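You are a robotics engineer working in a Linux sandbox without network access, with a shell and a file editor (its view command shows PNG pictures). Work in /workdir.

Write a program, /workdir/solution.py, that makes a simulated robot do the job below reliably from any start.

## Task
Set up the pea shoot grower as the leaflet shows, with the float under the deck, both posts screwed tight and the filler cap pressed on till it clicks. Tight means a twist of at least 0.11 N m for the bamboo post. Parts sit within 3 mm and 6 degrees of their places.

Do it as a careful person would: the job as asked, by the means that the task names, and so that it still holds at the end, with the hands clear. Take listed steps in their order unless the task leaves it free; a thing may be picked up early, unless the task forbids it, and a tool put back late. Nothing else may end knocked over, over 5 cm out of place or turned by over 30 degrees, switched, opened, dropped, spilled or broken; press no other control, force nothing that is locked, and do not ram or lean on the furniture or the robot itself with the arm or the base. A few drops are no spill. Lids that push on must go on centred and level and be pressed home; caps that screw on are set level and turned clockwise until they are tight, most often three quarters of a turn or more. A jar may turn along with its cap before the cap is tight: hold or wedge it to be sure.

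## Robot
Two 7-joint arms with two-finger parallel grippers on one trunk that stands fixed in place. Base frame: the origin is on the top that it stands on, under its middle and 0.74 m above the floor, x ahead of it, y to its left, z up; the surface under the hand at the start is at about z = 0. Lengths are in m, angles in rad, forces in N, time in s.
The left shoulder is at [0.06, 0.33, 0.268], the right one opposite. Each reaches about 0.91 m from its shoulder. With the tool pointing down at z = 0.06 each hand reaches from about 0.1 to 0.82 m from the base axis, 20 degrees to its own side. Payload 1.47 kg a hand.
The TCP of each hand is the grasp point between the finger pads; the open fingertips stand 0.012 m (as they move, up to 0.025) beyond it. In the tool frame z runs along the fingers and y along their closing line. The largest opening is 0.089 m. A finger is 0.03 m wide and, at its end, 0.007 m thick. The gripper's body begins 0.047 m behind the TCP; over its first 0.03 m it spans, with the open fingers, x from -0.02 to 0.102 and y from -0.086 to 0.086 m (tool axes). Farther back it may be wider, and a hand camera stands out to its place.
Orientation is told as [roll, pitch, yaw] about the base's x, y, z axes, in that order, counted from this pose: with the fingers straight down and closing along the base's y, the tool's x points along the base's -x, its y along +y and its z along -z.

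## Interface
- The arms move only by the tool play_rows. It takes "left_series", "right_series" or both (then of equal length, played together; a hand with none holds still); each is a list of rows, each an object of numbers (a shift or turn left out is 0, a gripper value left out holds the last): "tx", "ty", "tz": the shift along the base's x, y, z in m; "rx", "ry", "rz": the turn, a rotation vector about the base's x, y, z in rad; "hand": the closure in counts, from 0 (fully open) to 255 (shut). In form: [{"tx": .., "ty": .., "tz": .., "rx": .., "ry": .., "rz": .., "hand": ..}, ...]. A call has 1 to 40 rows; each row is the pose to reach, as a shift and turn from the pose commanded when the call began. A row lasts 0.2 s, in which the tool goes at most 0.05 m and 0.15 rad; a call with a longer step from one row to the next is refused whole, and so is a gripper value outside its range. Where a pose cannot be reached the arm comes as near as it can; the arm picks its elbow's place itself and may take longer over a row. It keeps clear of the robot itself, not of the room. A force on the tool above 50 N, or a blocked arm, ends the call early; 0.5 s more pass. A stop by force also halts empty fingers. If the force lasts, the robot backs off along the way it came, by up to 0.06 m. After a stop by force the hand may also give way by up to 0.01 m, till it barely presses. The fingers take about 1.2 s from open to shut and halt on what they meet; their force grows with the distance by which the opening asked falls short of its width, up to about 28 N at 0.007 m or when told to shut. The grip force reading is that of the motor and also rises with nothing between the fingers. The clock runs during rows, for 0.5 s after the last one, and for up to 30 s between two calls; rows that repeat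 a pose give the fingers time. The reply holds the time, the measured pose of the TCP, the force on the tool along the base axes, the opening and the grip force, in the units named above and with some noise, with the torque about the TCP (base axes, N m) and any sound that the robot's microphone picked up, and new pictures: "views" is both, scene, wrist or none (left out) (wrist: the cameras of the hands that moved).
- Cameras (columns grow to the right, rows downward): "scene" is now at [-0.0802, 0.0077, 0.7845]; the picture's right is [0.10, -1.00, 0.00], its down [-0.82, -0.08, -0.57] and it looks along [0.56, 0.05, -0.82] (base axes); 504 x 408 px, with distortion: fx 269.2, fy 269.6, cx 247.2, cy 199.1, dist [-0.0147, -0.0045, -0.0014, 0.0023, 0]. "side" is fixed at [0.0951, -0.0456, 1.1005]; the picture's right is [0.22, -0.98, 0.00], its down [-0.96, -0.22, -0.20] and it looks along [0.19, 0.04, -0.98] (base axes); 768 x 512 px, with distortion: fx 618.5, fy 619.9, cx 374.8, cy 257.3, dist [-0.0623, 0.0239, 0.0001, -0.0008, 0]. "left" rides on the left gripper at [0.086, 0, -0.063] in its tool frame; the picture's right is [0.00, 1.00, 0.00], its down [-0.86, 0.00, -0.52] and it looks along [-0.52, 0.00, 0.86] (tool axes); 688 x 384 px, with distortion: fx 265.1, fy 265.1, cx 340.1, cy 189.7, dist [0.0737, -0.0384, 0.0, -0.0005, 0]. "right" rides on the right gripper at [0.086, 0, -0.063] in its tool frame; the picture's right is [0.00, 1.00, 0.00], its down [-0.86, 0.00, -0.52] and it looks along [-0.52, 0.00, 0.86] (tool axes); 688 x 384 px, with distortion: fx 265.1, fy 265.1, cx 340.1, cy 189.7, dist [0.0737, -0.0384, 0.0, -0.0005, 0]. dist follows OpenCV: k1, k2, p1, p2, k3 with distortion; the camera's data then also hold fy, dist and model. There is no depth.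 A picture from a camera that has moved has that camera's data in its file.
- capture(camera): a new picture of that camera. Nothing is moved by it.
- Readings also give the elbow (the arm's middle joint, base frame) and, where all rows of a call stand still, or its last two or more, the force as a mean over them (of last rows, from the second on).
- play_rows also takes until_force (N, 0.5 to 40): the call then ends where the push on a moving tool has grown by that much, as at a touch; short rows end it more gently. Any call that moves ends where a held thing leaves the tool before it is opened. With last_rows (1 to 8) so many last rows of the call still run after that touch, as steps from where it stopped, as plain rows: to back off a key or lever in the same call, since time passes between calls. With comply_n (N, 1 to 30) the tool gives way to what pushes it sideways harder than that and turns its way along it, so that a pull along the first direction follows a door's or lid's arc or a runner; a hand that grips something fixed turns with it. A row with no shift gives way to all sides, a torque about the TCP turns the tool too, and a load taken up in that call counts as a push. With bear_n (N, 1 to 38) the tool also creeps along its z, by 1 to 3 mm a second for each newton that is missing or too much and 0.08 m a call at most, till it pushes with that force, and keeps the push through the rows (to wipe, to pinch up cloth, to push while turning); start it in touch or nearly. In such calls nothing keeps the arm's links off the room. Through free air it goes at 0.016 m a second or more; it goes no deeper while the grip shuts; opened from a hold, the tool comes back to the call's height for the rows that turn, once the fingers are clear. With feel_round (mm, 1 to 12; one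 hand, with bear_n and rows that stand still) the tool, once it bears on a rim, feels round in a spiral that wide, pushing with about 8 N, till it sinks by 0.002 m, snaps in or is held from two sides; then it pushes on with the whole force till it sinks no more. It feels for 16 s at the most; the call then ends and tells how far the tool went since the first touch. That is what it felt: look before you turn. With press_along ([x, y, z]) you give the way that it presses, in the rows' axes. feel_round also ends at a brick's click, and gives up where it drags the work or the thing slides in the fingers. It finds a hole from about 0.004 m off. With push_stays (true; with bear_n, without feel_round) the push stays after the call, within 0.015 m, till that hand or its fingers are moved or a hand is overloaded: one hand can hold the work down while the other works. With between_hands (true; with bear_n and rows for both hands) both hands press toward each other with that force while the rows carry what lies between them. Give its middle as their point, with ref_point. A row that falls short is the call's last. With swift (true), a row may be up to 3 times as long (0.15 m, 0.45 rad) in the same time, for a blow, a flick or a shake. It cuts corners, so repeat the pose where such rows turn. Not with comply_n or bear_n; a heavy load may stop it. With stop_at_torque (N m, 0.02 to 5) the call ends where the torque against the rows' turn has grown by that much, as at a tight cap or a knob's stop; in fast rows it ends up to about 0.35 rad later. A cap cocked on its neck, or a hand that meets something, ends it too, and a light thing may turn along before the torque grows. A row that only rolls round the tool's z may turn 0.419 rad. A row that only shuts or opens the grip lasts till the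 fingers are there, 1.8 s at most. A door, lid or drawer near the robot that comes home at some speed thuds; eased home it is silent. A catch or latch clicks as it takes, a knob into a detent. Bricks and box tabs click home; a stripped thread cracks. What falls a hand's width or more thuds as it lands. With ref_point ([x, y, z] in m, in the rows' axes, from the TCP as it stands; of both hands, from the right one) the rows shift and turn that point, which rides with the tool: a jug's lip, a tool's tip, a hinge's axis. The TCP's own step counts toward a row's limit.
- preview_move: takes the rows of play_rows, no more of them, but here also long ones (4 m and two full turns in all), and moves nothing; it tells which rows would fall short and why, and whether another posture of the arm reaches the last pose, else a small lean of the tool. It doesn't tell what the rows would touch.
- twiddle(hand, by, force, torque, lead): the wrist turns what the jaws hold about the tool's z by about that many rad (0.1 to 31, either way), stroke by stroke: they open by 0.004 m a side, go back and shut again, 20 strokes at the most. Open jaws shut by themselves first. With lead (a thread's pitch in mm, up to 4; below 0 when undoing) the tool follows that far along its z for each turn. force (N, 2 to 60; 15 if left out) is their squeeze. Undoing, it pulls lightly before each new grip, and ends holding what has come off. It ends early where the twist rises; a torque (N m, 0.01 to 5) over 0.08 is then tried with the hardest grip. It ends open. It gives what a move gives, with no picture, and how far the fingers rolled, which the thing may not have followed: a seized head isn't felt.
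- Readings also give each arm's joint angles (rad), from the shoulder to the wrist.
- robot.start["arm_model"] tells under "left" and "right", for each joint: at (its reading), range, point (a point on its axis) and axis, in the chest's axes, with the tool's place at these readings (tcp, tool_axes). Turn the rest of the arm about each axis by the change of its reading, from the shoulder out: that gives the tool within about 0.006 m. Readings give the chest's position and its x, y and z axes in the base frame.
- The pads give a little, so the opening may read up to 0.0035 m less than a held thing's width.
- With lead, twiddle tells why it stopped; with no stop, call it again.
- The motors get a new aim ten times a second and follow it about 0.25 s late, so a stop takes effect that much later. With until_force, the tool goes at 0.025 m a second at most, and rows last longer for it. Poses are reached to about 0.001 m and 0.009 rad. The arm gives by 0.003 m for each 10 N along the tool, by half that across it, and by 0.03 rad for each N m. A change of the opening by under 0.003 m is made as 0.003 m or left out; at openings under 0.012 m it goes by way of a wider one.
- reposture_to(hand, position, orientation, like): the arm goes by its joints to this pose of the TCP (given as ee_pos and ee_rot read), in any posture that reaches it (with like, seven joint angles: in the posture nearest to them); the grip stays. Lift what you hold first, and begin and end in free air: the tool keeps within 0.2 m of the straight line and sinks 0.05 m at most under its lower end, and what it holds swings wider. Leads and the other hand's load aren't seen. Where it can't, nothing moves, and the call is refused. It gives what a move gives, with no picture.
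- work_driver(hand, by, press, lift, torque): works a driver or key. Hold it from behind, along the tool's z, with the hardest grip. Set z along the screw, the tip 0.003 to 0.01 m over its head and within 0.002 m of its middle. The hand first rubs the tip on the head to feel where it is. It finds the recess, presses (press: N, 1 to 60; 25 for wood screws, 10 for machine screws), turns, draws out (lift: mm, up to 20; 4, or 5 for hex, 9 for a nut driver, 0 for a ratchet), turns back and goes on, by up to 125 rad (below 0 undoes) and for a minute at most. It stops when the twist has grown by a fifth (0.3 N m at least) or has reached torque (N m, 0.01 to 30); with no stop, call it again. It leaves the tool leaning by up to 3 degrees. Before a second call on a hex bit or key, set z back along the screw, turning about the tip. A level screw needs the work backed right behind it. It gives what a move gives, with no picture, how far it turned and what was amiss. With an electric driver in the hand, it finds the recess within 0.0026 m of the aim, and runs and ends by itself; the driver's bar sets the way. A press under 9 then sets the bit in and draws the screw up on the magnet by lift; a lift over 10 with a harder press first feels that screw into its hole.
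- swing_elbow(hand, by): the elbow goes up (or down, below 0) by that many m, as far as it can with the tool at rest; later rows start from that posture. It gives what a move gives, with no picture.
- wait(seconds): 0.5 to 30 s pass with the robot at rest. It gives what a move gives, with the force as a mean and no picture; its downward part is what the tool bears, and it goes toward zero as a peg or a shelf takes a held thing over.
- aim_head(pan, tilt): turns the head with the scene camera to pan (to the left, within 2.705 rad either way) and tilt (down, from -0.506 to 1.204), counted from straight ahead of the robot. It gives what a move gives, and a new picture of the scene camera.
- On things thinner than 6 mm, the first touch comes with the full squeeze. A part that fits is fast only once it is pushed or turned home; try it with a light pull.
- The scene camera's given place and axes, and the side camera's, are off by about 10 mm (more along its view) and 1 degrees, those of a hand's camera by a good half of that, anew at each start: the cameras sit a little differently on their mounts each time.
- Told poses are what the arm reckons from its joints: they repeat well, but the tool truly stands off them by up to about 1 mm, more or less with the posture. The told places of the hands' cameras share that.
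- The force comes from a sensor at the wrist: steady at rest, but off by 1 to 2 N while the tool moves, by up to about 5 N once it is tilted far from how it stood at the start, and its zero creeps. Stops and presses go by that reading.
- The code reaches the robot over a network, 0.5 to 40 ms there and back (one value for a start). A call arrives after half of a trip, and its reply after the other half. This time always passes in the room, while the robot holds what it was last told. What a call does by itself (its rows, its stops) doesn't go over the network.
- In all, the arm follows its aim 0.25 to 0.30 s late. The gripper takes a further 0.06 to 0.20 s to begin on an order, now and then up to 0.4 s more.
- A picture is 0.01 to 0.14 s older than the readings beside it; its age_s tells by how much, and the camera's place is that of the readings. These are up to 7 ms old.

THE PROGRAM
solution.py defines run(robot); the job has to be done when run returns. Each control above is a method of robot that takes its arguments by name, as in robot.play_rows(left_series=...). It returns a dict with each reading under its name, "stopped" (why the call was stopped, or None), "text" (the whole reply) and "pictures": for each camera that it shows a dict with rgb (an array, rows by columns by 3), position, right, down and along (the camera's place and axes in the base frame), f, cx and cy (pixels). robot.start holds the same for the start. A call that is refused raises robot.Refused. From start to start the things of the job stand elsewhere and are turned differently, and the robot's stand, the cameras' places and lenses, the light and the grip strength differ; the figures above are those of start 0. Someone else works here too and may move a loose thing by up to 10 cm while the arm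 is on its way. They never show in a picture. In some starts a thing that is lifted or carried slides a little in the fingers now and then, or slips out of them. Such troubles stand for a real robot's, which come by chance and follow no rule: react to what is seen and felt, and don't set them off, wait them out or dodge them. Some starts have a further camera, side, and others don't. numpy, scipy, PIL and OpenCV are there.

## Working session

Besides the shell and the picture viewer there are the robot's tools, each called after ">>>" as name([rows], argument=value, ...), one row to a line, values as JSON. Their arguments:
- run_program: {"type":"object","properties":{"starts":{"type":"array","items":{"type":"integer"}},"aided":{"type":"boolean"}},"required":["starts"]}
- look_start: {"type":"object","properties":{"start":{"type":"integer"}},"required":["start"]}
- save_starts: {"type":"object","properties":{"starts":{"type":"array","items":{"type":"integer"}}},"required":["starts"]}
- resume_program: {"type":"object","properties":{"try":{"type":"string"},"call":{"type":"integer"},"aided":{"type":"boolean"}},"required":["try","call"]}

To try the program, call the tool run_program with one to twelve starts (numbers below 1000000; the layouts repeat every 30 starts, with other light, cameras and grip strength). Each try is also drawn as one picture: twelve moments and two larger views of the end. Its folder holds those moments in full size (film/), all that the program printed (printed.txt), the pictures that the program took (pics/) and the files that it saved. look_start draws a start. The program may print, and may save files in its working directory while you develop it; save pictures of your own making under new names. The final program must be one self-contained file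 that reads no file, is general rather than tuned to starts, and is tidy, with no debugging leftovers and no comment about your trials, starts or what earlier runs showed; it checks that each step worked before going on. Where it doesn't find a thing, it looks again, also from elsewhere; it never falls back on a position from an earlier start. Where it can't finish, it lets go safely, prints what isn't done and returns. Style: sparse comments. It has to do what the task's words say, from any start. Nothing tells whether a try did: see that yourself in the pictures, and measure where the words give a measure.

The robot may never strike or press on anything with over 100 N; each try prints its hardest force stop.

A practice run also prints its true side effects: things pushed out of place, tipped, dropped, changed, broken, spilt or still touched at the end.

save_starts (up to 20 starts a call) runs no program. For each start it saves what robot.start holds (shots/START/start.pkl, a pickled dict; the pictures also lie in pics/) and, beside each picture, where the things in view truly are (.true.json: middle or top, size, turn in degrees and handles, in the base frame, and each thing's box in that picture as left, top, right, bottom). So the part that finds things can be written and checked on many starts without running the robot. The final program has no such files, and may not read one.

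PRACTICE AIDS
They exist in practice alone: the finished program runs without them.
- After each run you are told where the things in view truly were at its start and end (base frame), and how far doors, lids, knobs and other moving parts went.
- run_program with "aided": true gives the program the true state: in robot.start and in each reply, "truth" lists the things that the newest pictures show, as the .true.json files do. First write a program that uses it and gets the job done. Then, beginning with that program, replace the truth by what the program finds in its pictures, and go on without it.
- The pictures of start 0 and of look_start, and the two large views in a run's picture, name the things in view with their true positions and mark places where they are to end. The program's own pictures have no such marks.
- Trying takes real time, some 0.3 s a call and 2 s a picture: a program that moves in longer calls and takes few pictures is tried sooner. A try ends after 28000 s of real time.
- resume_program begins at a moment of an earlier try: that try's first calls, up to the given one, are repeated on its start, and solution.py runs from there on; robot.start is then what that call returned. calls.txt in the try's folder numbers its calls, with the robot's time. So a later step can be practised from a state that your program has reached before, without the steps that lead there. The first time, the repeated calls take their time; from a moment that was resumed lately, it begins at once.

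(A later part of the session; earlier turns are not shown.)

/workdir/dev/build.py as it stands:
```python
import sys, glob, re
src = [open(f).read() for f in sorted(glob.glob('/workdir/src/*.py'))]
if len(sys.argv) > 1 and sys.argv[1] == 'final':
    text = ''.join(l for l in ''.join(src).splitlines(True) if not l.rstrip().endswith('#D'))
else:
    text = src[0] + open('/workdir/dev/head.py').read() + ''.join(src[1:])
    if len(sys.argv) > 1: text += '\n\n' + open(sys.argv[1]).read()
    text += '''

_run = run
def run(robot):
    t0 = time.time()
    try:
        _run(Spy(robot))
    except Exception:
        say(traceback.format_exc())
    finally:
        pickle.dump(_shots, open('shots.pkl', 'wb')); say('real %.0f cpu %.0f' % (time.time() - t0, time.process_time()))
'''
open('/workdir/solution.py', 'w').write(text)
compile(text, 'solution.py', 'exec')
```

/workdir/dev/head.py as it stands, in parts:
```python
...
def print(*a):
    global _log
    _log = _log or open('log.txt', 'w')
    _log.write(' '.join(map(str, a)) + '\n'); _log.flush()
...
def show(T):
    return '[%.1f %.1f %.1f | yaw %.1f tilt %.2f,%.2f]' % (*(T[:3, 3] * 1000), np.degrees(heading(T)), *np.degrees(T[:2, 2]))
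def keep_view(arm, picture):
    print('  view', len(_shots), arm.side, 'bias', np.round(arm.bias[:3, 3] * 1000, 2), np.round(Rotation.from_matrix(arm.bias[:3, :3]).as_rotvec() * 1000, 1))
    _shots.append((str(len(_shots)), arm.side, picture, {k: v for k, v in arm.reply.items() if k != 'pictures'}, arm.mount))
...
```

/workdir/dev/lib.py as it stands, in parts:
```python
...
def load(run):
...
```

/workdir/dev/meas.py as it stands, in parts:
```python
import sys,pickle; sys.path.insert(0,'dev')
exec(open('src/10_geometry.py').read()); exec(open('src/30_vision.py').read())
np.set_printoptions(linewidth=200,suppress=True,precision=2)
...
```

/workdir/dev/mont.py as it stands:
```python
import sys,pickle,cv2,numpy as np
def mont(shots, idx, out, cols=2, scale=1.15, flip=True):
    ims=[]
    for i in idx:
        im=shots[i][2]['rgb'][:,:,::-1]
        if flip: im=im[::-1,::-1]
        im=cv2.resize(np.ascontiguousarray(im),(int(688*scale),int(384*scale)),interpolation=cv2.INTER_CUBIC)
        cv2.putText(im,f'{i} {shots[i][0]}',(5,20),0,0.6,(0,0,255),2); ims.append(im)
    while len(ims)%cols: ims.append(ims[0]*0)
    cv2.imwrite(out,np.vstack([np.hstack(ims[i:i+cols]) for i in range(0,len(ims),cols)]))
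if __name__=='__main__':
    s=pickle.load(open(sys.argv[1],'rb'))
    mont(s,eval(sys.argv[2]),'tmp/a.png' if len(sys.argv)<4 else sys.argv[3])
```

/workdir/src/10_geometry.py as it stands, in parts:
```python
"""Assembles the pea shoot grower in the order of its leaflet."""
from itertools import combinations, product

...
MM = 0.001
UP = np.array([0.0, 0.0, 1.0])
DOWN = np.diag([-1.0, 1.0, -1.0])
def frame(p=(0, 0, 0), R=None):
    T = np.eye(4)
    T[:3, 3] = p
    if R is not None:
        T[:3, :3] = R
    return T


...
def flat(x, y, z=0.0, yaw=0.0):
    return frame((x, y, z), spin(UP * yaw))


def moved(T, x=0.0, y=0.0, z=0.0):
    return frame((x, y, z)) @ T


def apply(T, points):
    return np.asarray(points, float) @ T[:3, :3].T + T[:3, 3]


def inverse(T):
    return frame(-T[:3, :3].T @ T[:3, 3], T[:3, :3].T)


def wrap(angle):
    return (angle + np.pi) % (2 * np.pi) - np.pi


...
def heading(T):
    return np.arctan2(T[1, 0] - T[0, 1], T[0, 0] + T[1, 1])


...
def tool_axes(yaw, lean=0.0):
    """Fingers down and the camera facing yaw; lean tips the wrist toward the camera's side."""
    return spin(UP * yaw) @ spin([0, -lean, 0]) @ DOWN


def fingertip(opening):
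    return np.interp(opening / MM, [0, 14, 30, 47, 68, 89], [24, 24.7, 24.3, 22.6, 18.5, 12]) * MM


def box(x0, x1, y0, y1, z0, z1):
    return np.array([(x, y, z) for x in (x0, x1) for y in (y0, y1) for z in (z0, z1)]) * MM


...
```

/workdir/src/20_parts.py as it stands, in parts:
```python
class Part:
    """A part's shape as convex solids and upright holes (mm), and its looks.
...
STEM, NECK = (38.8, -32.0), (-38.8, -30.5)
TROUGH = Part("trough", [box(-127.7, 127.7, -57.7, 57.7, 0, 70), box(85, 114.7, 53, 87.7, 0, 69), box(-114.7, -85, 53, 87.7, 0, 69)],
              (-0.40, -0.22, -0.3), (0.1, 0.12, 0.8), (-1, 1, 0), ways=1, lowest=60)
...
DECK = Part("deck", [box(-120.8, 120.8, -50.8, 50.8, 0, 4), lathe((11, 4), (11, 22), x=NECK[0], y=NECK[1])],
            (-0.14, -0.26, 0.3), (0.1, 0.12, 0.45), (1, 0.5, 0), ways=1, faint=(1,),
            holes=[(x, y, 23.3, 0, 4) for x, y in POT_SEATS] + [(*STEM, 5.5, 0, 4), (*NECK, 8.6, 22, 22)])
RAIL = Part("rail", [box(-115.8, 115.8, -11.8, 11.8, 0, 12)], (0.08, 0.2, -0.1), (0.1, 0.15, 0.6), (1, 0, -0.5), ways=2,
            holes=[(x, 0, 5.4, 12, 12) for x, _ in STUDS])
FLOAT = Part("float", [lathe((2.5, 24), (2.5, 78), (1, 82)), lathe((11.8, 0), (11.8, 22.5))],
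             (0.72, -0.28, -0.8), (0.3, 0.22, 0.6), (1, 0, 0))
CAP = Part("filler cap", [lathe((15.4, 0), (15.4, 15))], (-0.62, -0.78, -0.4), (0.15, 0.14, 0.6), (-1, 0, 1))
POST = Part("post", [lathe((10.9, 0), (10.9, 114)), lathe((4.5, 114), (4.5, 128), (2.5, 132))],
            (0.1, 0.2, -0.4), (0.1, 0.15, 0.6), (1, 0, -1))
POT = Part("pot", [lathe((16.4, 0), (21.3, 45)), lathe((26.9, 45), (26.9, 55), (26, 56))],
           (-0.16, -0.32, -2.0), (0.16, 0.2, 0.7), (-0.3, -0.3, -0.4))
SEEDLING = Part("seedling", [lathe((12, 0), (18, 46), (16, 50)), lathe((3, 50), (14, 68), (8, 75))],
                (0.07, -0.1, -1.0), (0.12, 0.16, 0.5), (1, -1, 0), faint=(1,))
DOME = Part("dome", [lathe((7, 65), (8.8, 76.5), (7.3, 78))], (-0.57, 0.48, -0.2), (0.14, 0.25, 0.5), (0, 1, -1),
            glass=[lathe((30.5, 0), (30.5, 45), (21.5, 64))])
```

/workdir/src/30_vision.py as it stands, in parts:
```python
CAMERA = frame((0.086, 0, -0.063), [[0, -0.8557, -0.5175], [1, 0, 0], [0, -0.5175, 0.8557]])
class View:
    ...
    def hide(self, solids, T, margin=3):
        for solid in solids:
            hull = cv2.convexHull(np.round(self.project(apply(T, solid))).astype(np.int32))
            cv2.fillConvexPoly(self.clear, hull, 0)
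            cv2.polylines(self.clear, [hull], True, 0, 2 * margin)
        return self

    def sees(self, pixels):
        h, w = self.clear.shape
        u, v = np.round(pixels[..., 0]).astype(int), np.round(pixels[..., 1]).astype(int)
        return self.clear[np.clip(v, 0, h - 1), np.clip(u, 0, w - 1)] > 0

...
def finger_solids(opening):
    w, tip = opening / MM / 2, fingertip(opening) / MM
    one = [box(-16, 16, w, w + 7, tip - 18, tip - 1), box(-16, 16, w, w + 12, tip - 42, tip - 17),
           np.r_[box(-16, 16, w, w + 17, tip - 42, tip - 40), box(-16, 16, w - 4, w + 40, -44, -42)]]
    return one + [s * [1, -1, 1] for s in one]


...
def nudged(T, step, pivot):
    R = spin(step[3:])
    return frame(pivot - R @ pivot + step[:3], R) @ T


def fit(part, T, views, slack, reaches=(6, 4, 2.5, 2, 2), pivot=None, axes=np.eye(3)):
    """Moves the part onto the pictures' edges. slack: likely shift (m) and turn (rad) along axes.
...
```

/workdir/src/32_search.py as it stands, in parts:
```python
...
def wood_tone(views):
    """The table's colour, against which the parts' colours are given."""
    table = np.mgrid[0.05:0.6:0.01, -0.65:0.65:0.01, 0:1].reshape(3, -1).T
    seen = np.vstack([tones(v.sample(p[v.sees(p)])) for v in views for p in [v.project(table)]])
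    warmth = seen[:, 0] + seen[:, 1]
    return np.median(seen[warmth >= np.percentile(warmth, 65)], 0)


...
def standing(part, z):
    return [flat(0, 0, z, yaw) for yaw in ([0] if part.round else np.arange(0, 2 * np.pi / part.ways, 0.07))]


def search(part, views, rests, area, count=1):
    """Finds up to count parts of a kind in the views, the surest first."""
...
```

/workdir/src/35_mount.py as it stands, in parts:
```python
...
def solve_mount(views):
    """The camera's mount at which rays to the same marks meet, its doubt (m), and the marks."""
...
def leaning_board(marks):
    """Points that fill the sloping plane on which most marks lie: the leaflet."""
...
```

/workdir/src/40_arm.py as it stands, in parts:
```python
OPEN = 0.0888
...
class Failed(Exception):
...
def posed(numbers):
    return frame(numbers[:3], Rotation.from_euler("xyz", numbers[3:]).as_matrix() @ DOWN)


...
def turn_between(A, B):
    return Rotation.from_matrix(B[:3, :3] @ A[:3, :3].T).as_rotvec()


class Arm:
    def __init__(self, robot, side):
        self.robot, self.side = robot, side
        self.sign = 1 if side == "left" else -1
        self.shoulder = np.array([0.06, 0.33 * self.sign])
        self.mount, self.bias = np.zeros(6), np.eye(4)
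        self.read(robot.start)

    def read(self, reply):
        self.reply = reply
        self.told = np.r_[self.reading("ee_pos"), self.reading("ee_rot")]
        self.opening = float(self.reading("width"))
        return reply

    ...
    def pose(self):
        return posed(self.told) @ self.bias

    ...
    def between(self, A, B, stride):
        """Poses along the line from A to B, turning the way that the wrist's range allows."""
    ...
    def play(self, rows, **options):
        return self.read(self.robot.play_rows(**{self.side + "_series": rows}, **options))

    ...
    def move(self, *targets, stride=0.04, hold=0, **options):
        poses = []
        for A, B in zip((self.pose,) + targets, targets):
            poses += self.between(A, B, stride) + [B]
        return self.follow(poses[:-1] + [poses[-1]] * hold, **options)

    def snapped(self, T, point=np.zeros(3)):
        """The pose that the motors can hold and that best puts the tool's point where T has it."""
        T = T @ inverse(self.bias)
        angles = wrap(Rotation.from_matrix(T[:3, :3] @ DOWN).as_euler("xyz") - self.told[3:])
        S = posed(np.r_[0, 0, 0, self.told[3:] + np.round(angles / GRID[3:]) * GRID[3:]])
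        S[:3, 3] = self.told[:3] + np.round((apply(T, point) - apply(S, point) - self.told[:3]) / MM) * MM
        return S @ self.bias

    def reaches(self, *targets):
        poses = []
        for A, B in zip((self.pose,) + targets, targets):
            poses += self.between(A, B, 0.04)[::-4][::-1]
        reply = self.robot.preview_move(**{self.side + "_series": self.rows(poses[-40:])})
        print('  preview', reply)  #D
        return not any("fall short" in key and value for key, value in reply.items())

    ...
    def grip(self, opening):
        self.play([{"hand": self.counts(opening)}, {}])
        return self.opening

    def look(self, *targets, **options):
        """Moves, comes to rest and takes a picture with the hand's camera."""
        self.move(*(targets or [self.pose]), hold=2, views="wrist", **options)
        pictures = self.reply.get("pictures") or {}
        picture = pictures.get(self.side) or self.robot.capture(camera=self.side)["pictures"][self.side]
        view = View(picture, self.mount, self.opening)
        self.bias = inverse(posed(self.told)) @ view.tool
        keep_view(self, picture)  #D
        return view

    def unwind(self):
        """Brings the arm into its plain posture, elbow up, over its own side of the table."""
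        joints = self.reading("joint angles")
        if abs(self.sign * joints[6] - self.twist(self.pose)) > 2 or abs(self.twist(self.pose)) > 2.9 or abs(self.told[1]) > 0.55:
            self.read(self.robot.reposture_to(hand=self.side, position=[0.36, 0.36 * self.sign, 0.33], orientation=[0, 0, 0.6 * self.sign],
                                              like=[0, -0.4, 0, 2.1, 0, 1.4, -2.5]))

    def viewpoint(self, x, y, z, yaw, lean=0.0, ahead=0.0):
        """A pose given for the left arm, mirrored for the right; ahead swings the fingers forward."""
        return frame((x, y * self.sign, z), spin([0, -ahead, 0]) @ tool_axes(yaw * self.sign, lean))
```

```bash
cd /workdir; python3 - <<'E'
s=open('src/20_parts.py').read()
s=s.replace("(0.3, 0.22, 0.6), (1, 0, 0))","(0.3, 0.22, 0.6), (1, -0.4, -0.3))")
s=s.replace('RAIL = Part(','''DECK_HOLES = Part("deck", DECK.solids, DECK.colour, DECK.spread, DECK.hue, ways=1, faint=(0, 1), holes=DECK.holes)
RAIL = Part(''')
open('src/20_parts.py','w').write(s)
s=open('src/40_arm.py').read()
s=s.replace("return posed(self.told) @ self.bias","return nudged(posed(self.told), self.bias, self.told[:3])")
s=s.replace("self.mount, self.bias = np.zeros(6), np.eye(4)","self.mount, self.bias, self.wood = np.zeros(6), np.zeros(6), None")
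s=s.replace('''        T = T @ inverse(self.bias)
''','''        T = nudged(T, -self.bias, T[:3, 3])
''').replace("return S @ self.bias","return nudged(S, self.bias, S[:3, 3])")
s=s.replace("self.bias = inverse(posed(self.told)) @ view.tool","view.wood = self.wood\n        self.bias = np.r_[view.tool[:3, 3] - self.told[:3], turn_between(posed(self.told), view.tool)]")
s=s.replace("        print('  preview', reply)  #D","        if 'every row' not in reply['text']: print('  preview', reply['text'][:300])  #D")
open('src/40_arm.py','w').write(s)
s=open('dev/head.py').read()
s=s.replace("np.round(arm.bias[:3, 3] * 1000, 2), np.round(Rotation.from_matrix(arm.bias[:3, :3]).as_rotvec() * 1000, 1))","np.round(arm.bias * 1000, 1))")
open('dev/head.py','w').write(s)
s=open('src/30_vision.py').read()
s=s.replace('''    def sees(self''','''    def without(self, things):
        view = copy(self)
        view.clear = self.clear.copy()
        for thing in things:
            view.hide(thing.part.solids, thing.pose)
        return view

    def sees(self''')
open('src/30_vision.py','w').write(s)
s=open('src/10_geometry.py').read()
s=s.replace("from itertools","from copy import copy\nfrom itertools")
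open('src/10_geometry.py','w').write(s)
E
cat > src/50_plan.py <<'E'


class Thing:
    def __init__(self, part, pose):
        self.part, self.pose = part, pose


class Body:
    """Convex solids that ride with the tool."""

    def __init__(self, solids):
        planes = [np.unique(np.round(ConvexHull(s).equations, 5), axis=0) for s in solids]
        self.planes, self.first = np.vstack(planes), np.cumsum([0] + [len(p) for p in planes[:-1]])
        self.corners = np.vstack(solids)
        self.low, self.high = self.corners.min(0) - 0.03, self.corners.max(0) + 0.03

    def clearance(self, T, cloud, floor=0.0):
        q = apply(inverse(T), cloud)
        q = q[((q > self.low) & (q < self.high)).all(1)]
        nearest = np.maximum.reduceat(q @ self.planes[:, :3].T + self.planes[:, 3], self.first, axis=1).min(initial=0.03)
        return min(nearest, apply(T, self.corners)[:, 2].min() - floor)


def palm_solids(opening):
    w = opening / MM / 2
    return [box(-10, 10, -w - 47, w + 47, -75, -42), np.r_[box(-24, 28, -52, 52, -46, -45), box(-38, 38, -55, 55, -145, -95)],
            box(-56, -30, -17, 17, -122, -78), box(20, 110, -20, 20, -105, -50), box(-52, 52, -52, 52, -330, -145)]


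class Hold:
    """Where a part is gripped: the point that the fingertips reach (mm), and its width there."""

    def __init__(self, point, width, turns=(0.0,)):
        self.point, self.width, self.turns = np.array(point) * MM, width * MM, turns
        self.wide, self.loose = self.width + 0.018, self.width + 0.008

    def grasp(self, turn, lean):
        """The tool's pose in the part's frame."""
        R = tool_axes(turn, lean)
        pads = self.point + UP * (0.008 * np.cos(lean) + min(0.016 * abs(np.sin(lean)), 0.005))
        return frame(pads - R[:, 2] * (fingertip(self.width) - 0.008), R)


BALANCED = np.arctan2(-NECK[1], -NECK[0]) + np.pi / 2
HOLDS = {FLOAT: Hold((0, 0, 58), 5), CAP: Hold((0, 0, 2.5), 31), POST: Hold((0, 0, 90), 22), POT: Hold((0, 0, 47), 54),
         SEEDLING: Hold((0, 0, 41), 36), DOME: Hold((0, 0, 66.5), 17.5), RAIL: Hold((-20, 0, 1.5), 24, (0.0,)),
         DECK: Hold((*NECK, 6.5), 22, (BALANCED, BALANCED + np.pi))}


def strain(arm, T):
    """How awkward a tool pose is for the arm; infinite where it is out of reach."""
    wrist = T[:3, 3] - 0.27 * T[:3, 2] - np.r_[arm.shoulder, 0.268]
    near, twist = np.linalg.norm(wrist[:2]), abs(arm.twist(T))
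    if near < 0.185 or np.linalg.norm(wrist) > 0.71 or twist > 2.85:
        return np.inf
    return max(0.215 - near, 0) * 30 + max(twist - 2.3, 0) * 2 + 0.03 * twist


def ranked_poses(arm, part, pose, grasp, opening, cloud):
    """The tool poses that hold the part at pose in that grasp, with their costs, best first."""
    fingers, palm = Body(finger_solids(opening)), Body(palm_solids(opening))
    cloud = cloud[np.linalg.norm(cloud[:, :2] - pose[:2, 3], axis=1) < 0.3]
    ranked = []
    for k in range(part.ways):
        T = pose @ flat(0, 0, 0, 2 * np.pi * k / part.ways) @ grasp
        cost = strain(arm, T)
        if cost < np.inf:
            close, wide = fingers.clearance(T, cloud, -0.004), palm.clearance(T, cloud, 0.012)
            if close > 0.0005 and wide > 0.003:
                ranked.append((cost + 2 * max(1 - close / 0.006, 0) + 2 * max(1 - wide / 0.02, 0), T))
    return sorted(ranked, key=lambda r: r[0])


def route(arm, goal, cloud, opening, load=()):
    """Waypoints up, across and down to goal, crossing at the least height that is clear."""
    here = arm.pose
    body = Body(finger_solids(opening) + palm_solids(opening) + list(load))
    for height in np.arange(min(here[2, 3], goal[2, 3]), 0.42, 0.015):
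        A, B = (moved(T, z=max(height - T[2, 3], 0)) for T in (here, goal))
        if all(body.clearance(T, cloud, 0.015) > 0.016 for T in [A] + arm.between(A, B, 0.02)):
            break
    return [T for T, other in ((A, here), (B, goal)) if T[2, 3] > other[2, 3] + MM] + [goal]
E
cat > src/60_job.py <<'E'


PARK = (0.36, 0.40, 0.33, 0.6)
OVER_MIDDLE = (0.34, 0.02, 0.28, 0.0, -0.4)
OVER_TRAY = [(0.40, 0.33, 0.28, 2.9), (0.33, 0.36, 0.28, 1.57, -0.4)]
AT_LEAFLET = [(0.44, 0.12, 0.28, 0.1, 0, 0.2), (0.44, -0.06, 0.21, -0.2), (0.44, -0.03, 0.21, 0.4, 0, 0.45), (0.46, -0.04, 0.26, 0.9, 0, 0.1),
              (0.47, 0.0, 0.22, 1.57, 0, 0.5), (0.46, 0.1, 0.28, 2.2, 0, 0.6), (0.46, 0.03, 0.22, 2.7, 0, 0.8)]
KIT = {"left": [(DECK, 0.020, 1), (RAIL, 0.012, 1), (FLOAT, 0.004, 1), (CAP, 0.004, 1), (POST, 0.004, 2)],
       "right": [(POT, 0.004, 3), (SEEDLING, 0.004, 3), (DOME, 0.004, 3)]}


class Job:
    def __init__(self, robot):
        self.robot = robot
        self.left, self.right = Arm(robot, "left"), Arm(robot, "right")
        self.trough, self.loose, self.fitted = None, [], []
        self.board = np.zeros((0, 3))

    def cloud(self, without=None):
        things = [t for t in [self.trough] + self.fitted + self.loose if t and t is not without]
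        return np.vstack([self.board] + [apply(t.pose, t.part.cloud) for t in things])

    def way(self, arm, goal, opening=None, load=None):
        solids = [apply(inverse(arm.pose) @ load.pose, s) for s in load.part.bulk] if load else []
        return route(arm, goal, self.cloud(load), max(arm.opening, opening or 0), solids)

    def park(self, arm):
        arm.move(*self.way(arm, arm.viewpoint(*PARK)))

    def prepare(self):
        for arm in (self.left, self.right):
            arm.unwind()
        self.left.move(self.left.viewpoint(*PARK))
        for arm in (self.right, self.left):
            views = [arm.look(arm.viewpoint(*p)) for p in [OVER_MIDDLE] + AT_LEAFLET + OVER_TRAY]
            arm.mount, doubt, marks = solve_mount(views)
            print('MOUNT', arm.side, arm.mount * 1000, doubt * 1000, len(marks))  #D
            arm.wood = wood_tone(views[:1] + views[-2:])
            for view in views:
                view.wood = arm.wood
            self.board = max(self.board, leaning_board(marks), key=len)
            self.survey(arm, views[-2:])
            if arm is self.right:
                self.park(arm)
        self.trough = Thing(TROUGH, search(TROUGH, views[:1], standing(TROUGH, 0), (0.15, 0.5, -0.25, 0.3))[0])
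        self.inspect(self.left)

    def survey(self, arm, views):
        area = (0.12, 0.58, *sorted((-0.02 * arm.sign, 0.66 * arm.sign)))
        for part, z, count in KIT[arm.side]:
            self.loose = [t for t in self.loose if t.part is not part]
            self.loose += [Thing(part, T) for T in search(part, views, standing(part, z), area, count)]

    def inspect(self, arm):
        """Looks straight down on the trough and updates its place."""
        eye = self.trough.pose[:3, 3] + UP * 0.27
        poses = []
        for k in (1, 3):
            R = tool_axes(heading(self.trough.pose) + k * np.pi / 2, -0.5)
            poses.append(frame(eye - R @ CAMERA[:3, 3], R))
        view = arm.look(*self.way(arm, min(poses, key=lambda T: strain(arm, T)), OPEN), opening=OPEN)
        self.track_trough(view, 0.004)
        return view

    def track_trough(self, view, slack):
        view = view.without(t for t in self.fitted if t.part not in (DECK, FLOAT))
        T, share = fit(TROUGH, self.trough.pose, [view], [slack, slack, 0, 0, 0, 8 * slack], (6, 4, 2.5, 2))
        print('  trough', show(T), 'share %.2f' % share, 'moved', (T[:2, 3] - self.trough.pose[:2, 3]) * 1000)  #D
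        change = T @ inverse(self.trough.pose)
        for thing in [self.trough] + self.fitted:
            thing.pose = change @ thing.pose
        for deck in (t for t in self.fitted if t.part is DECK):
            T, share = fit(DECK_HOLES, deck.pose, [view], [MM, MM, 0, 0, 0, 0.006], (4, 2.5, 2))
            print('  deck', show(inverse(self.trough.pose) @ T), 'share %.2f' % share)  #D
            deck.pose = T

    def plan(self, arm, thing, seat):
        """The grasp, and the tool's poses for taking the thing and for setting it on its seat."""
        hold, cloud, plans = HOLDS[thing.part], self.cloud(thing), []
        for turn, lean in product(hold.turns, (0, 0.15, -0.15, 0.3, 0.45)):
            grasp = hold.grasp(turn, lean)
            picks = ranked_poses(arm, thing.part, thing.pose, grasp, hold.wide, cloud)
            places = ranked_poses(arm, thing.part, seat, grasp, hold.loose, cloud) if picks else []
            plans += [(a + b + 2 * abs(lean), A, B) for (a, A), (b, B) in product(picks[:3], places[:1])]
        for cost, A, B in sorted(plans, key=lambda p: p[0])[:10]:
            print('  plan %.2f' % cost, show(A @ frame(R=DOWN)), show(B @ frame(R=DOWN)))  #D
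            if arm.reaches(moved(A, z=0.06), A):
                return A, B
        raise Failed(f"no way to take the {thing.part.name}")

    def take(self, arm, thing, tool):
        part, hold = thing.part, HOLDS[thing.part]
        grasp = inverse(thing.pose) @ tool
        view = arm.look(*self.way(arm, moved(tool, z=part.height - hold.point[2] + 0.022), hold.wide), opening=hold.wide)
        turn = 0 if part.round else 0.02
        thing.pose, share = fit(part, thing.pose, [view], [0.003, 0.003, 0.001, turn, turn, turn], (8, 5, 3, 2, 2))
        print('  close look', show(thing.pose), 'share %.2f' % share)  #D
        tool = arm.snapped(thing.pose @ grasp)
        arm.move(moved(tool, z=arm.pose[2, 3] - tool[2, 3] - 0.012))
        arm.move(arm.snapped(thing.pose @ grasp), stride=0.004, until_force=4)
        arm.grip(0)
        held = inverse(arm.pose) @ thing.pose
        held[1, 3] -= apply(held, hold.point)[1]
        return held

    def carry(self, arm, thing, held, tool):
        thing.pose = arm.pose @ held
        view = arm.look(*self.way(arm, tool, load=thing), stride=0.03)
        return self.in_hand(arm, thing, held, view)

    def in_hand(self, arm, thing, held, view):
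        pivot = apply(view.tool @ held, HOLDS[thing.part].point + UP * 0.008)
        thing.pose, share = fit(thing.part, view.tool @ held, [view], [MM, MM / 2, MM, 0.01, 0.03, 0.01 * (not thing.part.round)],
                                (8, 5, 3, 2, 2), pivot, view.tool[:3, :3])
        print('  in hand', show(inverse(view.tool @ held) @ thing.pose), 'share %.2f' % share)  #D
        self.track_trough(view.without([thing]), 0.0015)
        return inverse(view.tool) @ thing.pose

    def aim(self, arm, part, held, seat):
        """The tool pose that has the held part at the seat."""
        off, period = wrap(heading(arm.pose @ held) - heading(seat)), 2 * np.pi / part.ways
        tool = seat @ flat(0, 0, 0, off if part.round else np.round(off / period) * period) @ inverse(held)
        return arm.snapped(tool, held[:3, 3])

    def lower(self, arm, part, held, seat, force=3.5, past=0.003):
        """Lowers the held part until it bears. Tells how far it then is above its seat."""
        tool = self.aim(arm, part, held, seat)
        arm.move(moved(tool, z=np.round(arm.pose[2, 3] - tool[2, 3], 3)))
        arm.move(moved(self.aim(arm, part, held, seat), z=-past), stride=0.0015, until_force=force)
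        print('  lowered to', show(inverse(seat) @ arm.pose @ held))  #D
        return (arm.pose @ held)[2, 3] - seat[2, 3]


def run(robot):
    pass
E
cat > tmp/t2.py <<'E'
def run(robot):
    j = Job(robot); j.prepare(); a = j.left
    for part, carrier, off, hover in ((FLOAT, TROUGH, (*STEM, 4), 0.035), (DECK, TROUGH, (0, 0, 60), 0.04), (CAP, DECK, (*NECK, 10), 0.024)):
        print('==', part.name)
        thing = next(t for t in j.loose if t.part is part)
        seat = lambda: next(t for t in [j.trough] + j.fitted if t.part is carrier).pose @ frame(np.array(off) * MM)
        A, B = j.plan(a, thing, seat())
        held = j.take(a, thing, A)
        held = j.carry(a, thing, held, moved(B, z=hover))
        j.lower(a, part, held, seat())
        if part is CAP:
            for f in (15, 25, 35):
                a.play([{}] * 6, bear_n=f, press_along=[0, 0, -1])
                print(a.reply['text'][:600] if 'click' in a.reply['text'] else '')
                if 'click' in a.reply['text']: break
        a.look()
        a.grip(HOLDS[part].loose)
        j.loose.remove(thing); thing.pose = seat(); j.fitted.append(thing)
        j.inspect(a)
    pickle.dump((j.trough.pose, [(t.part.name, t.pose) for t in j.fitted], [(t.part.name, t.pose) for t in j.loose], j.board, [(x.mount, x.wood) for x in (j.left, j.right)]), open('state.pkl', 'wb'))
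E
python3 dev/build.py tmp/t2.py
```

```text
(no output)
```

>>> run_program(starts=[0])

```text
start 0: the program ran to its end; ended at 140 s after 59 calls; force stops 0; side effects: none; picture: runs/011_start0/film.png
truly, at the start (base frame, m): grower trough middle [0.33, 0.02, 0.043], turned -85.0 degrees; water float middle [0.251, 0.321, 0.045], turned -84.0 degrees; pot deck middle [0.446, 0.377, 0.031], turned -84.0 degrees; plant pot middle [0.351, -0.2, 0.032], turned -87.0 degrees; seedling middle [0.246, -0.206, 0.041], turned -87.0 degrees; seedling dome middle [0.456, -0.195, 0.043], turned -87.0 degrees; plant pot middle [0.318, -0.279, 0.032], turned -31.0 degrees; seedling middle [0.251, -0.29, 0.041], turned -87.0 degrees; seedling dome middle [0.46, -0.28, 0.043], turned -87.0 degrees; plant pot middle [0.36, -0.37, 0.032], turned -87.0 degrees; seedling middle [0.255, -0.375, 0.041], turned -87.0 degrees; seedling dome middle [0.465, -0.365, 0.043], turned -87.0 degrees; bamboo rail middle [0.342, 0.366, 0.018], turned -84.0 degrees; filler cap middle [0.258, 0.262, 0.012], turned -84.0 degrees; bamboo post middle [0.238, 0.451, 0.07], turned -84.0 degrees; bamboo post middle [0.244, 0.386, 0.07], turned -84.0 degrees
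truly, at the end (base frame, m): grower trough middle [0.33, 0.02, 0.043], turned -85.0 degrees; water float middle [0.288, -0.024, 0.049], turned -123.0 degrees; pot deck middle [0.316, 0.019, 0.075], turned -85.0 degrees; plant pot middle [0.351, -0.2, 0.032], turned -87.0 degrees; seedling middle [0.246, -0.206, 0.041], turned -87.0 degrees; seedling dome middle [0.456, -0.195, 0.043], turned -87.0 degrees; plant pot middle [0.318, -0.279, 0.032], turned -31.0 degrees; seedling middle [0.251, -0.29, 0.041], turned -87.0 degrees; seedling dome middle [0.46, -0.28, 0.043], turned -87.0 degrees; plant pot middle [0.36, -0.37, 0.032], turned -87.0 degrees; seedling middle [0.255, -0.375, 0.041], turned -87.0 degrees; seedling dome middle [0.465, -0.365, 0.043], turned -87.0 degrees; bamboo rail middle [0.342, 0.366, 0.018], turned -84.0 degrees; filler cap middle [0.282, 0.055, 0.084], turned -115.0 degrees; bamboo post middle [0.238, 0.451, 0.07], turned -84.0 degrees; bamboo post middle [0.244, 0.386, 0.07], turned -84.0 degrees
real 185 cpu 14
```

```bash
cd /workdir; sed -n '/MOUNT left/,$p' runs/011_start0/log.txt | grep -v cand | cut -c1-300
```

```text
MOUNT left [-1.117  -5.9488 -9.3239  7.2747  4.4094  5.2375] 0.17252966607646206 3015
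#23 t65 play_rows {'left_series': 16, 'views': 'wrist'} -> [0.2695, 0.0147, 0.1736] [0.002, 0.494, -3.051] F [1.06, -0.72, 0.02] M [0.09, 0.12, 0.05] w 0.0888 0.0 j [ 0.3 -0.5  0.8  2.6 -0.2  0.7  1.4] 
  view 20 left bias [ 1.2  0.7 -0.1  0.1 -1.1  0. ]
  trough [315.5 19.6 0.0 | yaw -84.7 tilt 0.00,0.00] share 0.94 moved [0.3084 0.3596]
== float
  plan 0.34 [252.6 319.7 88.2 | yaw 135.0 tilt 6.05,-6.05] [287.5 -24.4 88.4 | yaw 95.3 tilt 0.79,-8.53]
#25 t68 play_rows {'left_series': 12, 'views': 'wrist'} -> [0.2514, 0.3188, 0.1347] [-0.002, -0.148, 2.362] F [1.07, 0.95, -0.55] M [-0.05, 0.15, 0.0] w 0.0227 0.1 j [ 0.5 -0.9 -0.3  3.  -0.4  1.2 -0.4] 
  view 21 left bias [ 1.4  0.7 -0.4 -0.6  0.  -0.7]
  close look [251.4 322.1 3.8 | yaw 0.0 tilt 0.00,0.00] share 0.97
#26 t69 play_rows {'left_series': 1} -> [0.251, 0.3195, 0.1229] [-0.002, -0.15, 2.353] F [0.5, 0.3, -0.3] M [-0.05, 0.08, 0.01] w 0.0227 0.0 j [ 0.5 -0.9 -0.3  3.  -0.4  1.2 -0.4] 
#27 t72 play_rows {'left_series': 9, 'until_force': 4} -> [0.2527, 0.3198, 0.0883] [-0.002, -0.15, 2.355] F [0.8, 0.0, -0.4] M [0.02, 0.13, 0.01] w 0.0227 0.0 j [ 0.4 -0.8 -0.4  3.  -0.4  1.  -0.3] 
#28 t73 play_rows {'left_series': 2} -> [0.2527, 0.3198, 0.0883] [-0.002, -0.15, 2.353] F [0.94, -0.04, -0.36] M [0.01, 0.13, 0.01] w 0.0061 27.1 j [ 0.4 -0.8 -0.4  3.  -0.4  1.  -0.3] 
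#29 t78 play_rows {'left_series': 21, 'views': 'wrist'} -> [0.2853, -0.0246, 0.1232] [0.0, -0.148, 1.663] F [1.22, 0.17, -0.79] M [-0.04, 0.17, 0.02] w 0.0061 27.6 j [ 1.   0.1  0.1  2.2 -0.1  1.  -0.4] 
  view 22 left bias [ 1.1  0.5 -0.3 -1.1 -0.9  0.5]
  in hand [-0.5 0.4 0.0 | yaw 0.0 tilt 0.38,-0.28] share 0.77
  trough [315.2 20.0 0.0 | yaw -84.8 tilt 0.00,0.00] share 0.80 moved [-0.328   0.3556]
#30 t79 play_rows {'left_series': 1} -> [0.2866, -0.0251, 0.1237] [0.0, -0.139, 1.663] F [0.9, 0.4, -0.5] M [-0.04, 0.14, 0.02] w 0.0061 26.6 j [ 1.   0.1  0.1  2.3 -0.1  0.9 -0.4] 
#31 t84 play_rows {'left_series': 26, 'until_force': 3.5} -> [0.2869, -0.0255, 0.092] [0.0, -0.139, 1.663] F [0.7, 0.3, 0.5] M [-0.05, 0.1, 0.0] w 0.0061 26.7 j [ 1.   0.1  0.1  2.3 -0.1  0.9 -0.4] {'stopped': "stopped in row 24 (left hand): the force on the tool changed by as much as was asked; the
  lowered to [0.8 0.7 3.6 | yaw 45.3 tilt -0.21,0.11]
#32 t85 play_rows {'left_series': 3, 'views': 'wrist'} -> [0.287, -0.0255, 0.092] [0.0, -0.139, 1.663] F [0.81, 0.24, 0.34] M [-0.02, 0.1, 0.0] w 0.0061 26.7 j [ 1.   0.1  0.1  2.3 -0.1  0.9 -0.4] 
  view 23 left bias [ 0.9  0.6 -0.5 -0.9 -0.5  0.7]
#33 t87 play_rows {'left_series': 2} -> [0.287, -0.0255, 0.092] [0.0, -0.139, 1.663] F [0.88, 0.17, 0.14] M [-0.02, 0.14, 0.01] w 0.0128 0.1 j [ 1.   0.1  0.1  2.3 -0.1  0.9 -0.4] 
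#34 t91 play_rows {'left_series': 19, 'views': 'wrist'} -> [0.2688, 0.0157, 0.1738] [0.004, 0.501, -3.047] F [1.26, -0.57, -0.19] M [0.13, 0.17, 0.06] w 0.0888 0.1 j [ 0.6 -0.4  0.5  2.6 -0.4  0.7  1.6] 
  view 24 left bias [ 1.   0.6 -0.1  0.3 -1.5 -0.6]
  trough [315.5 19.6 0.0 | yaw -84.7 tilt 0.00,0.00] share 0.92 moved [ 0.2615 -0.3521]
== deck
  plan 1.30 [415.7 415.6 56.6 | yaw -136.0 tilt 12.18,11.76] [285.0 58.8 94.6 | yaw -136.5 tilt 12.28,11.66]
#36 t94 play_rows {'left_series': 13, 'views': 'wrist'} -> [0.4146, 0.415, 0.0944] [0.0, -0.3, -2.379] F [0.56, 0.59, -0.96] M [-0.04, 0.08, -0.03] w 0.0397 0.1 j [ 0.3  0.1 -0.6  2.4  0.2  1.   0.3] 
  view 25 left bias [ 1.2  0.7 -0.5 -1.7 -0.8  0.5]
  close look [447.2 376.8 21.0 | yaw -84.1 tilt 0.48,0.17] share 0.88
#37 t95 play_rows {'left_series': 1} -> [0.4156, 0.4151, 0.0824] [-0.01, -0.313, -2.367] F [0.4, 0.2, -0.5] M [-0.04, 0.08, -0.02] w 0.0397 0.1 j [ 0.3  0.1 -0.6  2.3  0.2  1.   0.3] 
#38 t97 play_rows {'left_series': 7, 'until_force': 4} -> [0.4157, 0.415, 0.0562] [-0.012, -0.302, -2.375] F [0.2, 0.4, -0.2] M [-0.07, 0.03, 0.0] w 0.0397 0.0 j [ 0.2  0.2 -0.5  2.4  0.3  0.9  0.3] 
#39 t99 play_rows {'left_series': 2} -> [0.4157, 0.415, 0.0562] [-0.014, -0.302, -2.376] F [0.27, 0.3, -0.16] M [-0.07, 0.0, -0.04] w 0.0237 27.9 j [ 0.2  0.2 -0.5  2.4  0.3  0.9  0.3] 
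#40 t103 play_rows {'left_series': 21, 'views': 'wrist'} -> [0.2834, 0.058, 0.1358] [0.002, -0.297, -2.384] F [0.47, 0.27, -1.49] M [0.01, 0.12, -0.02] w 0.0237 27.7 j [ 0.7 -0.2  0.   2.6  0.4  0.9  1.2] 
  view 26 left bias [ 1.2  1.1 -0.3 -0.2 -0.2 -1.1]
  in hand [0.7 0.5 -0.5 | yaw -0.1 tilt -0.10,-0.13] share 0.75
  trough [314.9 19.3 0.0 | yaw -84.8 tilt 0.00,0.00] share 0.66 moved [-0.5849 -0.3056]
#41 t104 play_rows {'left_series': 1} -> [0.2835, 0.058, 0.1354] [-0.014, -0.298, -2.381] F [0.1, 0.2, -1.5] M [-0.01, 0.05, 0.0] w 0.0237 28.3 j [ 0.7 -0.2  0.   2.6  0.4  0.9  1.2] 
#42 t110 play_rows {'left_series': 29, 'until_force': 3.5} -> [0.284, 0.0578, 0.1003] [-0.012, -0.299, -2.381] F [-0.1, 0.5, -0.1] M [-0.01, 0.05, 0.0] w 0.0237 27.7 j [ 0.7 -0.1  0.   2.6  0.4  0.8  1.2] {'stopped': "stopped in row 26 (left hand): the force on the tool changed by as much as was ask
  lowered to [0.2 1.0 4.8 | yaw 0.2 tilt -0.11,0.19]
#43 t111 play_rows {'left_series': 3, 'views': 'wrist'} -> [0.284, 0.0578, 0.1003] [-0.012, -0.299, -2.381] F [0.15, 0.19, -0.22] M [-0.06, 0.04, 0.02] w 0.0237 27.5 j [ 0.7 -0.1  0.   2.6  0.4  0.8  1.2] 
  view 27 left bias [ 1.   1.1 -0.3 -0.2 -1.1 -0. ]
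#44 t112 play_rows {'left_series': 2} -> [0.284, 0.0578, 0.1003] [-0.012, -0.299, -2.381] F [0.2, 0.22, -0.31] M [-0.05, 0.04, 0.0] w 0.0301 0.0 j [ 0.7 -0.1  0.   2.6  0.4  0.8  1.2] 
#45 t115 play_rows {'left_series': 13, 'views': 'wrist'} -> [0.2687, 0.0137, 0.1737] [-0.005, 0.496, -3.051] F [1.12, -0.64, -0.32] M [0.09, 0.15, 0.05] w 0.0888 0.0 j [ 0.7 -0.3  0.4  2.6 -0.5  0.8  1.6] 
  view 28 left bias [ 1.   0.9 -0.2 -0.4 -0.4  0.8]
  trough [315.6 19.8 0.0 | yaw -84.8 tilt 0.00,0.00] share 0.94 moved [0.6971 0.4297]
  deck [-0.6 -0.2 60.0 | yaw 0.1 tilt 0.00,0.00] share 0.50
== filler cap
  plan 0.31 [260.4 261.0 32.7 | yaw 165.0 tilt 8.27,-2.22] [283.2 54.7 98.8 | yaw 140.3 tilt 6.59,-5.47]
#47 t118 play_rows {'left_series': 11, 'views': 'wrist'} -> [0.2594, 0.261, 0.0675] [0.004, -0.148, 2.873] F [0.74, 0.14, -0.53] M [-0.08, 0.07, 0.01] w 0.0488 0.0 j [ 0.7 -0.5 -0.5  3.  -0.3  0.8  0.3] 
  view 29 left bias [ 1.2  0.5 -0.3  0.1 -1.2  0.2]
  close look [257.6 262.2 3.5 | yaw 0.0 tilt 0.00,0.00] share 0.92
#48 t119 play_rows {'left_series': 1} -> [0.2585, 0.261, 0.0551] [0.002, -0.15, 2.882] F [-0.1, 0.5, -0.4] M [-0.08, -0.01, 0.0] w 0.0488 0.0 j [ 0.7 -0.5 -0.5  3.  -0.3  0.8  0.3] 
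#49 t121 play_rows {'left_series': 6, 'until_force': 4} -> [0.2586, 0.2609, 0.0333] [0.002, -0.149, 2.882] F [0.7, -0.1, -0.5] M [0.01, 0.1, -0.02] w 0.0488 0.1 j [ 0.7 -0.4 -0.5  3.  -0.3  0.6  0.3] 
#50 t122 play_rows {'left_series': 2} -> [0.2586, 0.2609, 0.0333] [0.002, -0.149, 2.882] F [0.9, -0.1, -0.36] M [0.0, 0.13, -0.01] w 0.0307 27.8 j [ 0.7 -0.4 -0.5  3.  -0.3  0.6  0.3] 
#51 t126 play_rows {'left_series': 16, 'views': 'wrist'} -> [0.2817, 0.0539, 0.123] [-0.002, -0.152, 2.45] F [1.22, 0.27, -0.77] M [-0.05, 0.21, 0.01] w 0.0307 28.3 j [ 1.1 -0.1 -0.2  2.5  0.   0.9  0.2] 
  view 30 left bias [ 1.4  0.6 -0.5 -2.4 -1.2  0.6]
  in hand [-0.2 0.0 0.1 | yaw 0.0 tilt -0.54,0.15] share 0.83
  trough [315.4 20.4 0.0 | yaw -85.1 tilt 0.00,0.00] share 0.60 moved [-0.1234  0.6633]
  deck [-1.1 -0.2 60.0 | yaw 0.1 tilt 0.00,0.00] share 0.26
#52 t127 play_rows {'left_series': 1} -> [0.2827, 0.0548, 0.1234] [0.0, -0.162, 2.451] F [0.7, 0.2, -0.4] M [-0.03, 0.08, 0.0] w 0.0307 28.1 j [ 1.1 -0.1 -0.2  2.5  0.   1.   0.2] 
#53 t129 play_rows {'left_series': 18, 'until_force': 3.5} -> [0.2829, 0.0545, 0.1141] [-0.002, -0.164, 2.451] F [0.4, 0.2, 0.2] M [-0.03, 0.04, 0.0] w 0.0307 28.0 j [ 1.1 -0.1 -0.2  2.5  0.   0.9  0.2] {'stopped': "stopped in row 9 (left hand): the force on the tool changed by as much as was asked;
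  lowered to [0.5 0.5 14.2 | yaw 60.3 tilt 0.24,0.06]
#54 t131 play_rows {'left_series': 6, 'bear_n': 15, 'press_along': [0, 0, -1]} -> [0.2832, 0.0539, 0.1041] [-0.002, -0.164, 2.452] F [-2.4, 3.19, 11.05] M [0.12, 0.17, 0.04] w 0.0307 28.1 j [ 1.1 -0.1 -0.2  2.5  0.   0.9  0.2] {'heard': 'snap'}

#55 t133 play_rows {'left_series': 6, 'bear_n': 25, 'press_along': [0, 0, -1]} -> [0.2845, 0.0529, 0.1001] [0.0, -0.161, 2.452] F [-3.77, 5.56, 21.76] M [0.13, 0.25, 0.03] w 0.0304 28.1 j [ 1.1 -0.1 -0.2  2.5  0.   0.9  0.2] 

#56 t134 play_rows {'left_series': 6, 'bear_n': 35, 'press_along': [0, 0, -1]} -> [0.2854, 0.0521, 0.0952] [0.0, -0.157, 2.452] F [-5.3, 7.97, 31.51] M [0.16, 0.22, 0.03] w 0.0304 27.5 j [ 1.1 -0.  -0.2  2.5  0.   0.9  0.2] 

#57 t135 play_rows {'left_series': 3, 'views': 'wrist'} -> [0.2854, 0.0521, 0.0952] [0.0, -0.157, 2.452] F [-6.21, 9.1, 34.73] M [0.13, 0.22, 0.04] w 0.0304 28.3 j [ 1.1 -0.  -0.2  2.5  0.   0.9  0.2] 
  view 31 left bias [ 1.   0.9 -0.4 -2.4 -1.2  0.5]
#58 t137 play_rows {'left_series': 2} -> [0.2852, 0.0521, 0.0952] [0.0, -0.155, 2.452] F [0.42, 0.38, -0.49] M [-0.04, 0.1, 0.01] w 0.0392 0.1 j [ 1.1 -0.  -0.2  2.5  0.   0.9  0.2] 
#59 t140 play_rows {'left_series': 13, 'views': 'wrist'} -> [0.2674, 0.0187, 0.1595] [-0.002, 0.496, -3.058] F [0.88, -0.37, -0.04] M [0.06, 0.07, 0.02] w 0.0888 0.0 j [ 0.9 -0.3  0.3  2.6 -0.6  0.7  1.7] 
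  view 32 left bias [ 1.1  0.9 -0.1 -1.9 -0.6 -0.8]
  trough [316.0 19.8 0.0 | yaw -84.7 tilt 0.00,0.00] share 0.84 moved [ 0.5073 -0.6728]
  deck [-1.4 0.5 60.0 | yaw 0.0 tilt 0.00,0.00] share 0.43
real 185 cpu 14
```

```bash
cd /workdir; python3 dev/mont.py runs/011_start0/shots.pkl "[21,22,25,26,30,32]" tmp/a.png; grep -o "'stopped'.*" runs/011_start0/log.txt | head -1; tail -3 runs/011_start0/calls.txt
```

```text
'stopped': "stopped in row 24 (left hand): the force on the tool changed by as much as was asked; the commanded pose now lies on the row's line, as far along as the tool got", 'stopped in row 24 (left hand)': "the force on the tool changed by as much as was asked; the commanded pose now lies on the row's line, as far along as the tool got"}
57 135.4 s play_rows
58 137.3 s play_rows
59 140.4 s play_rows
```

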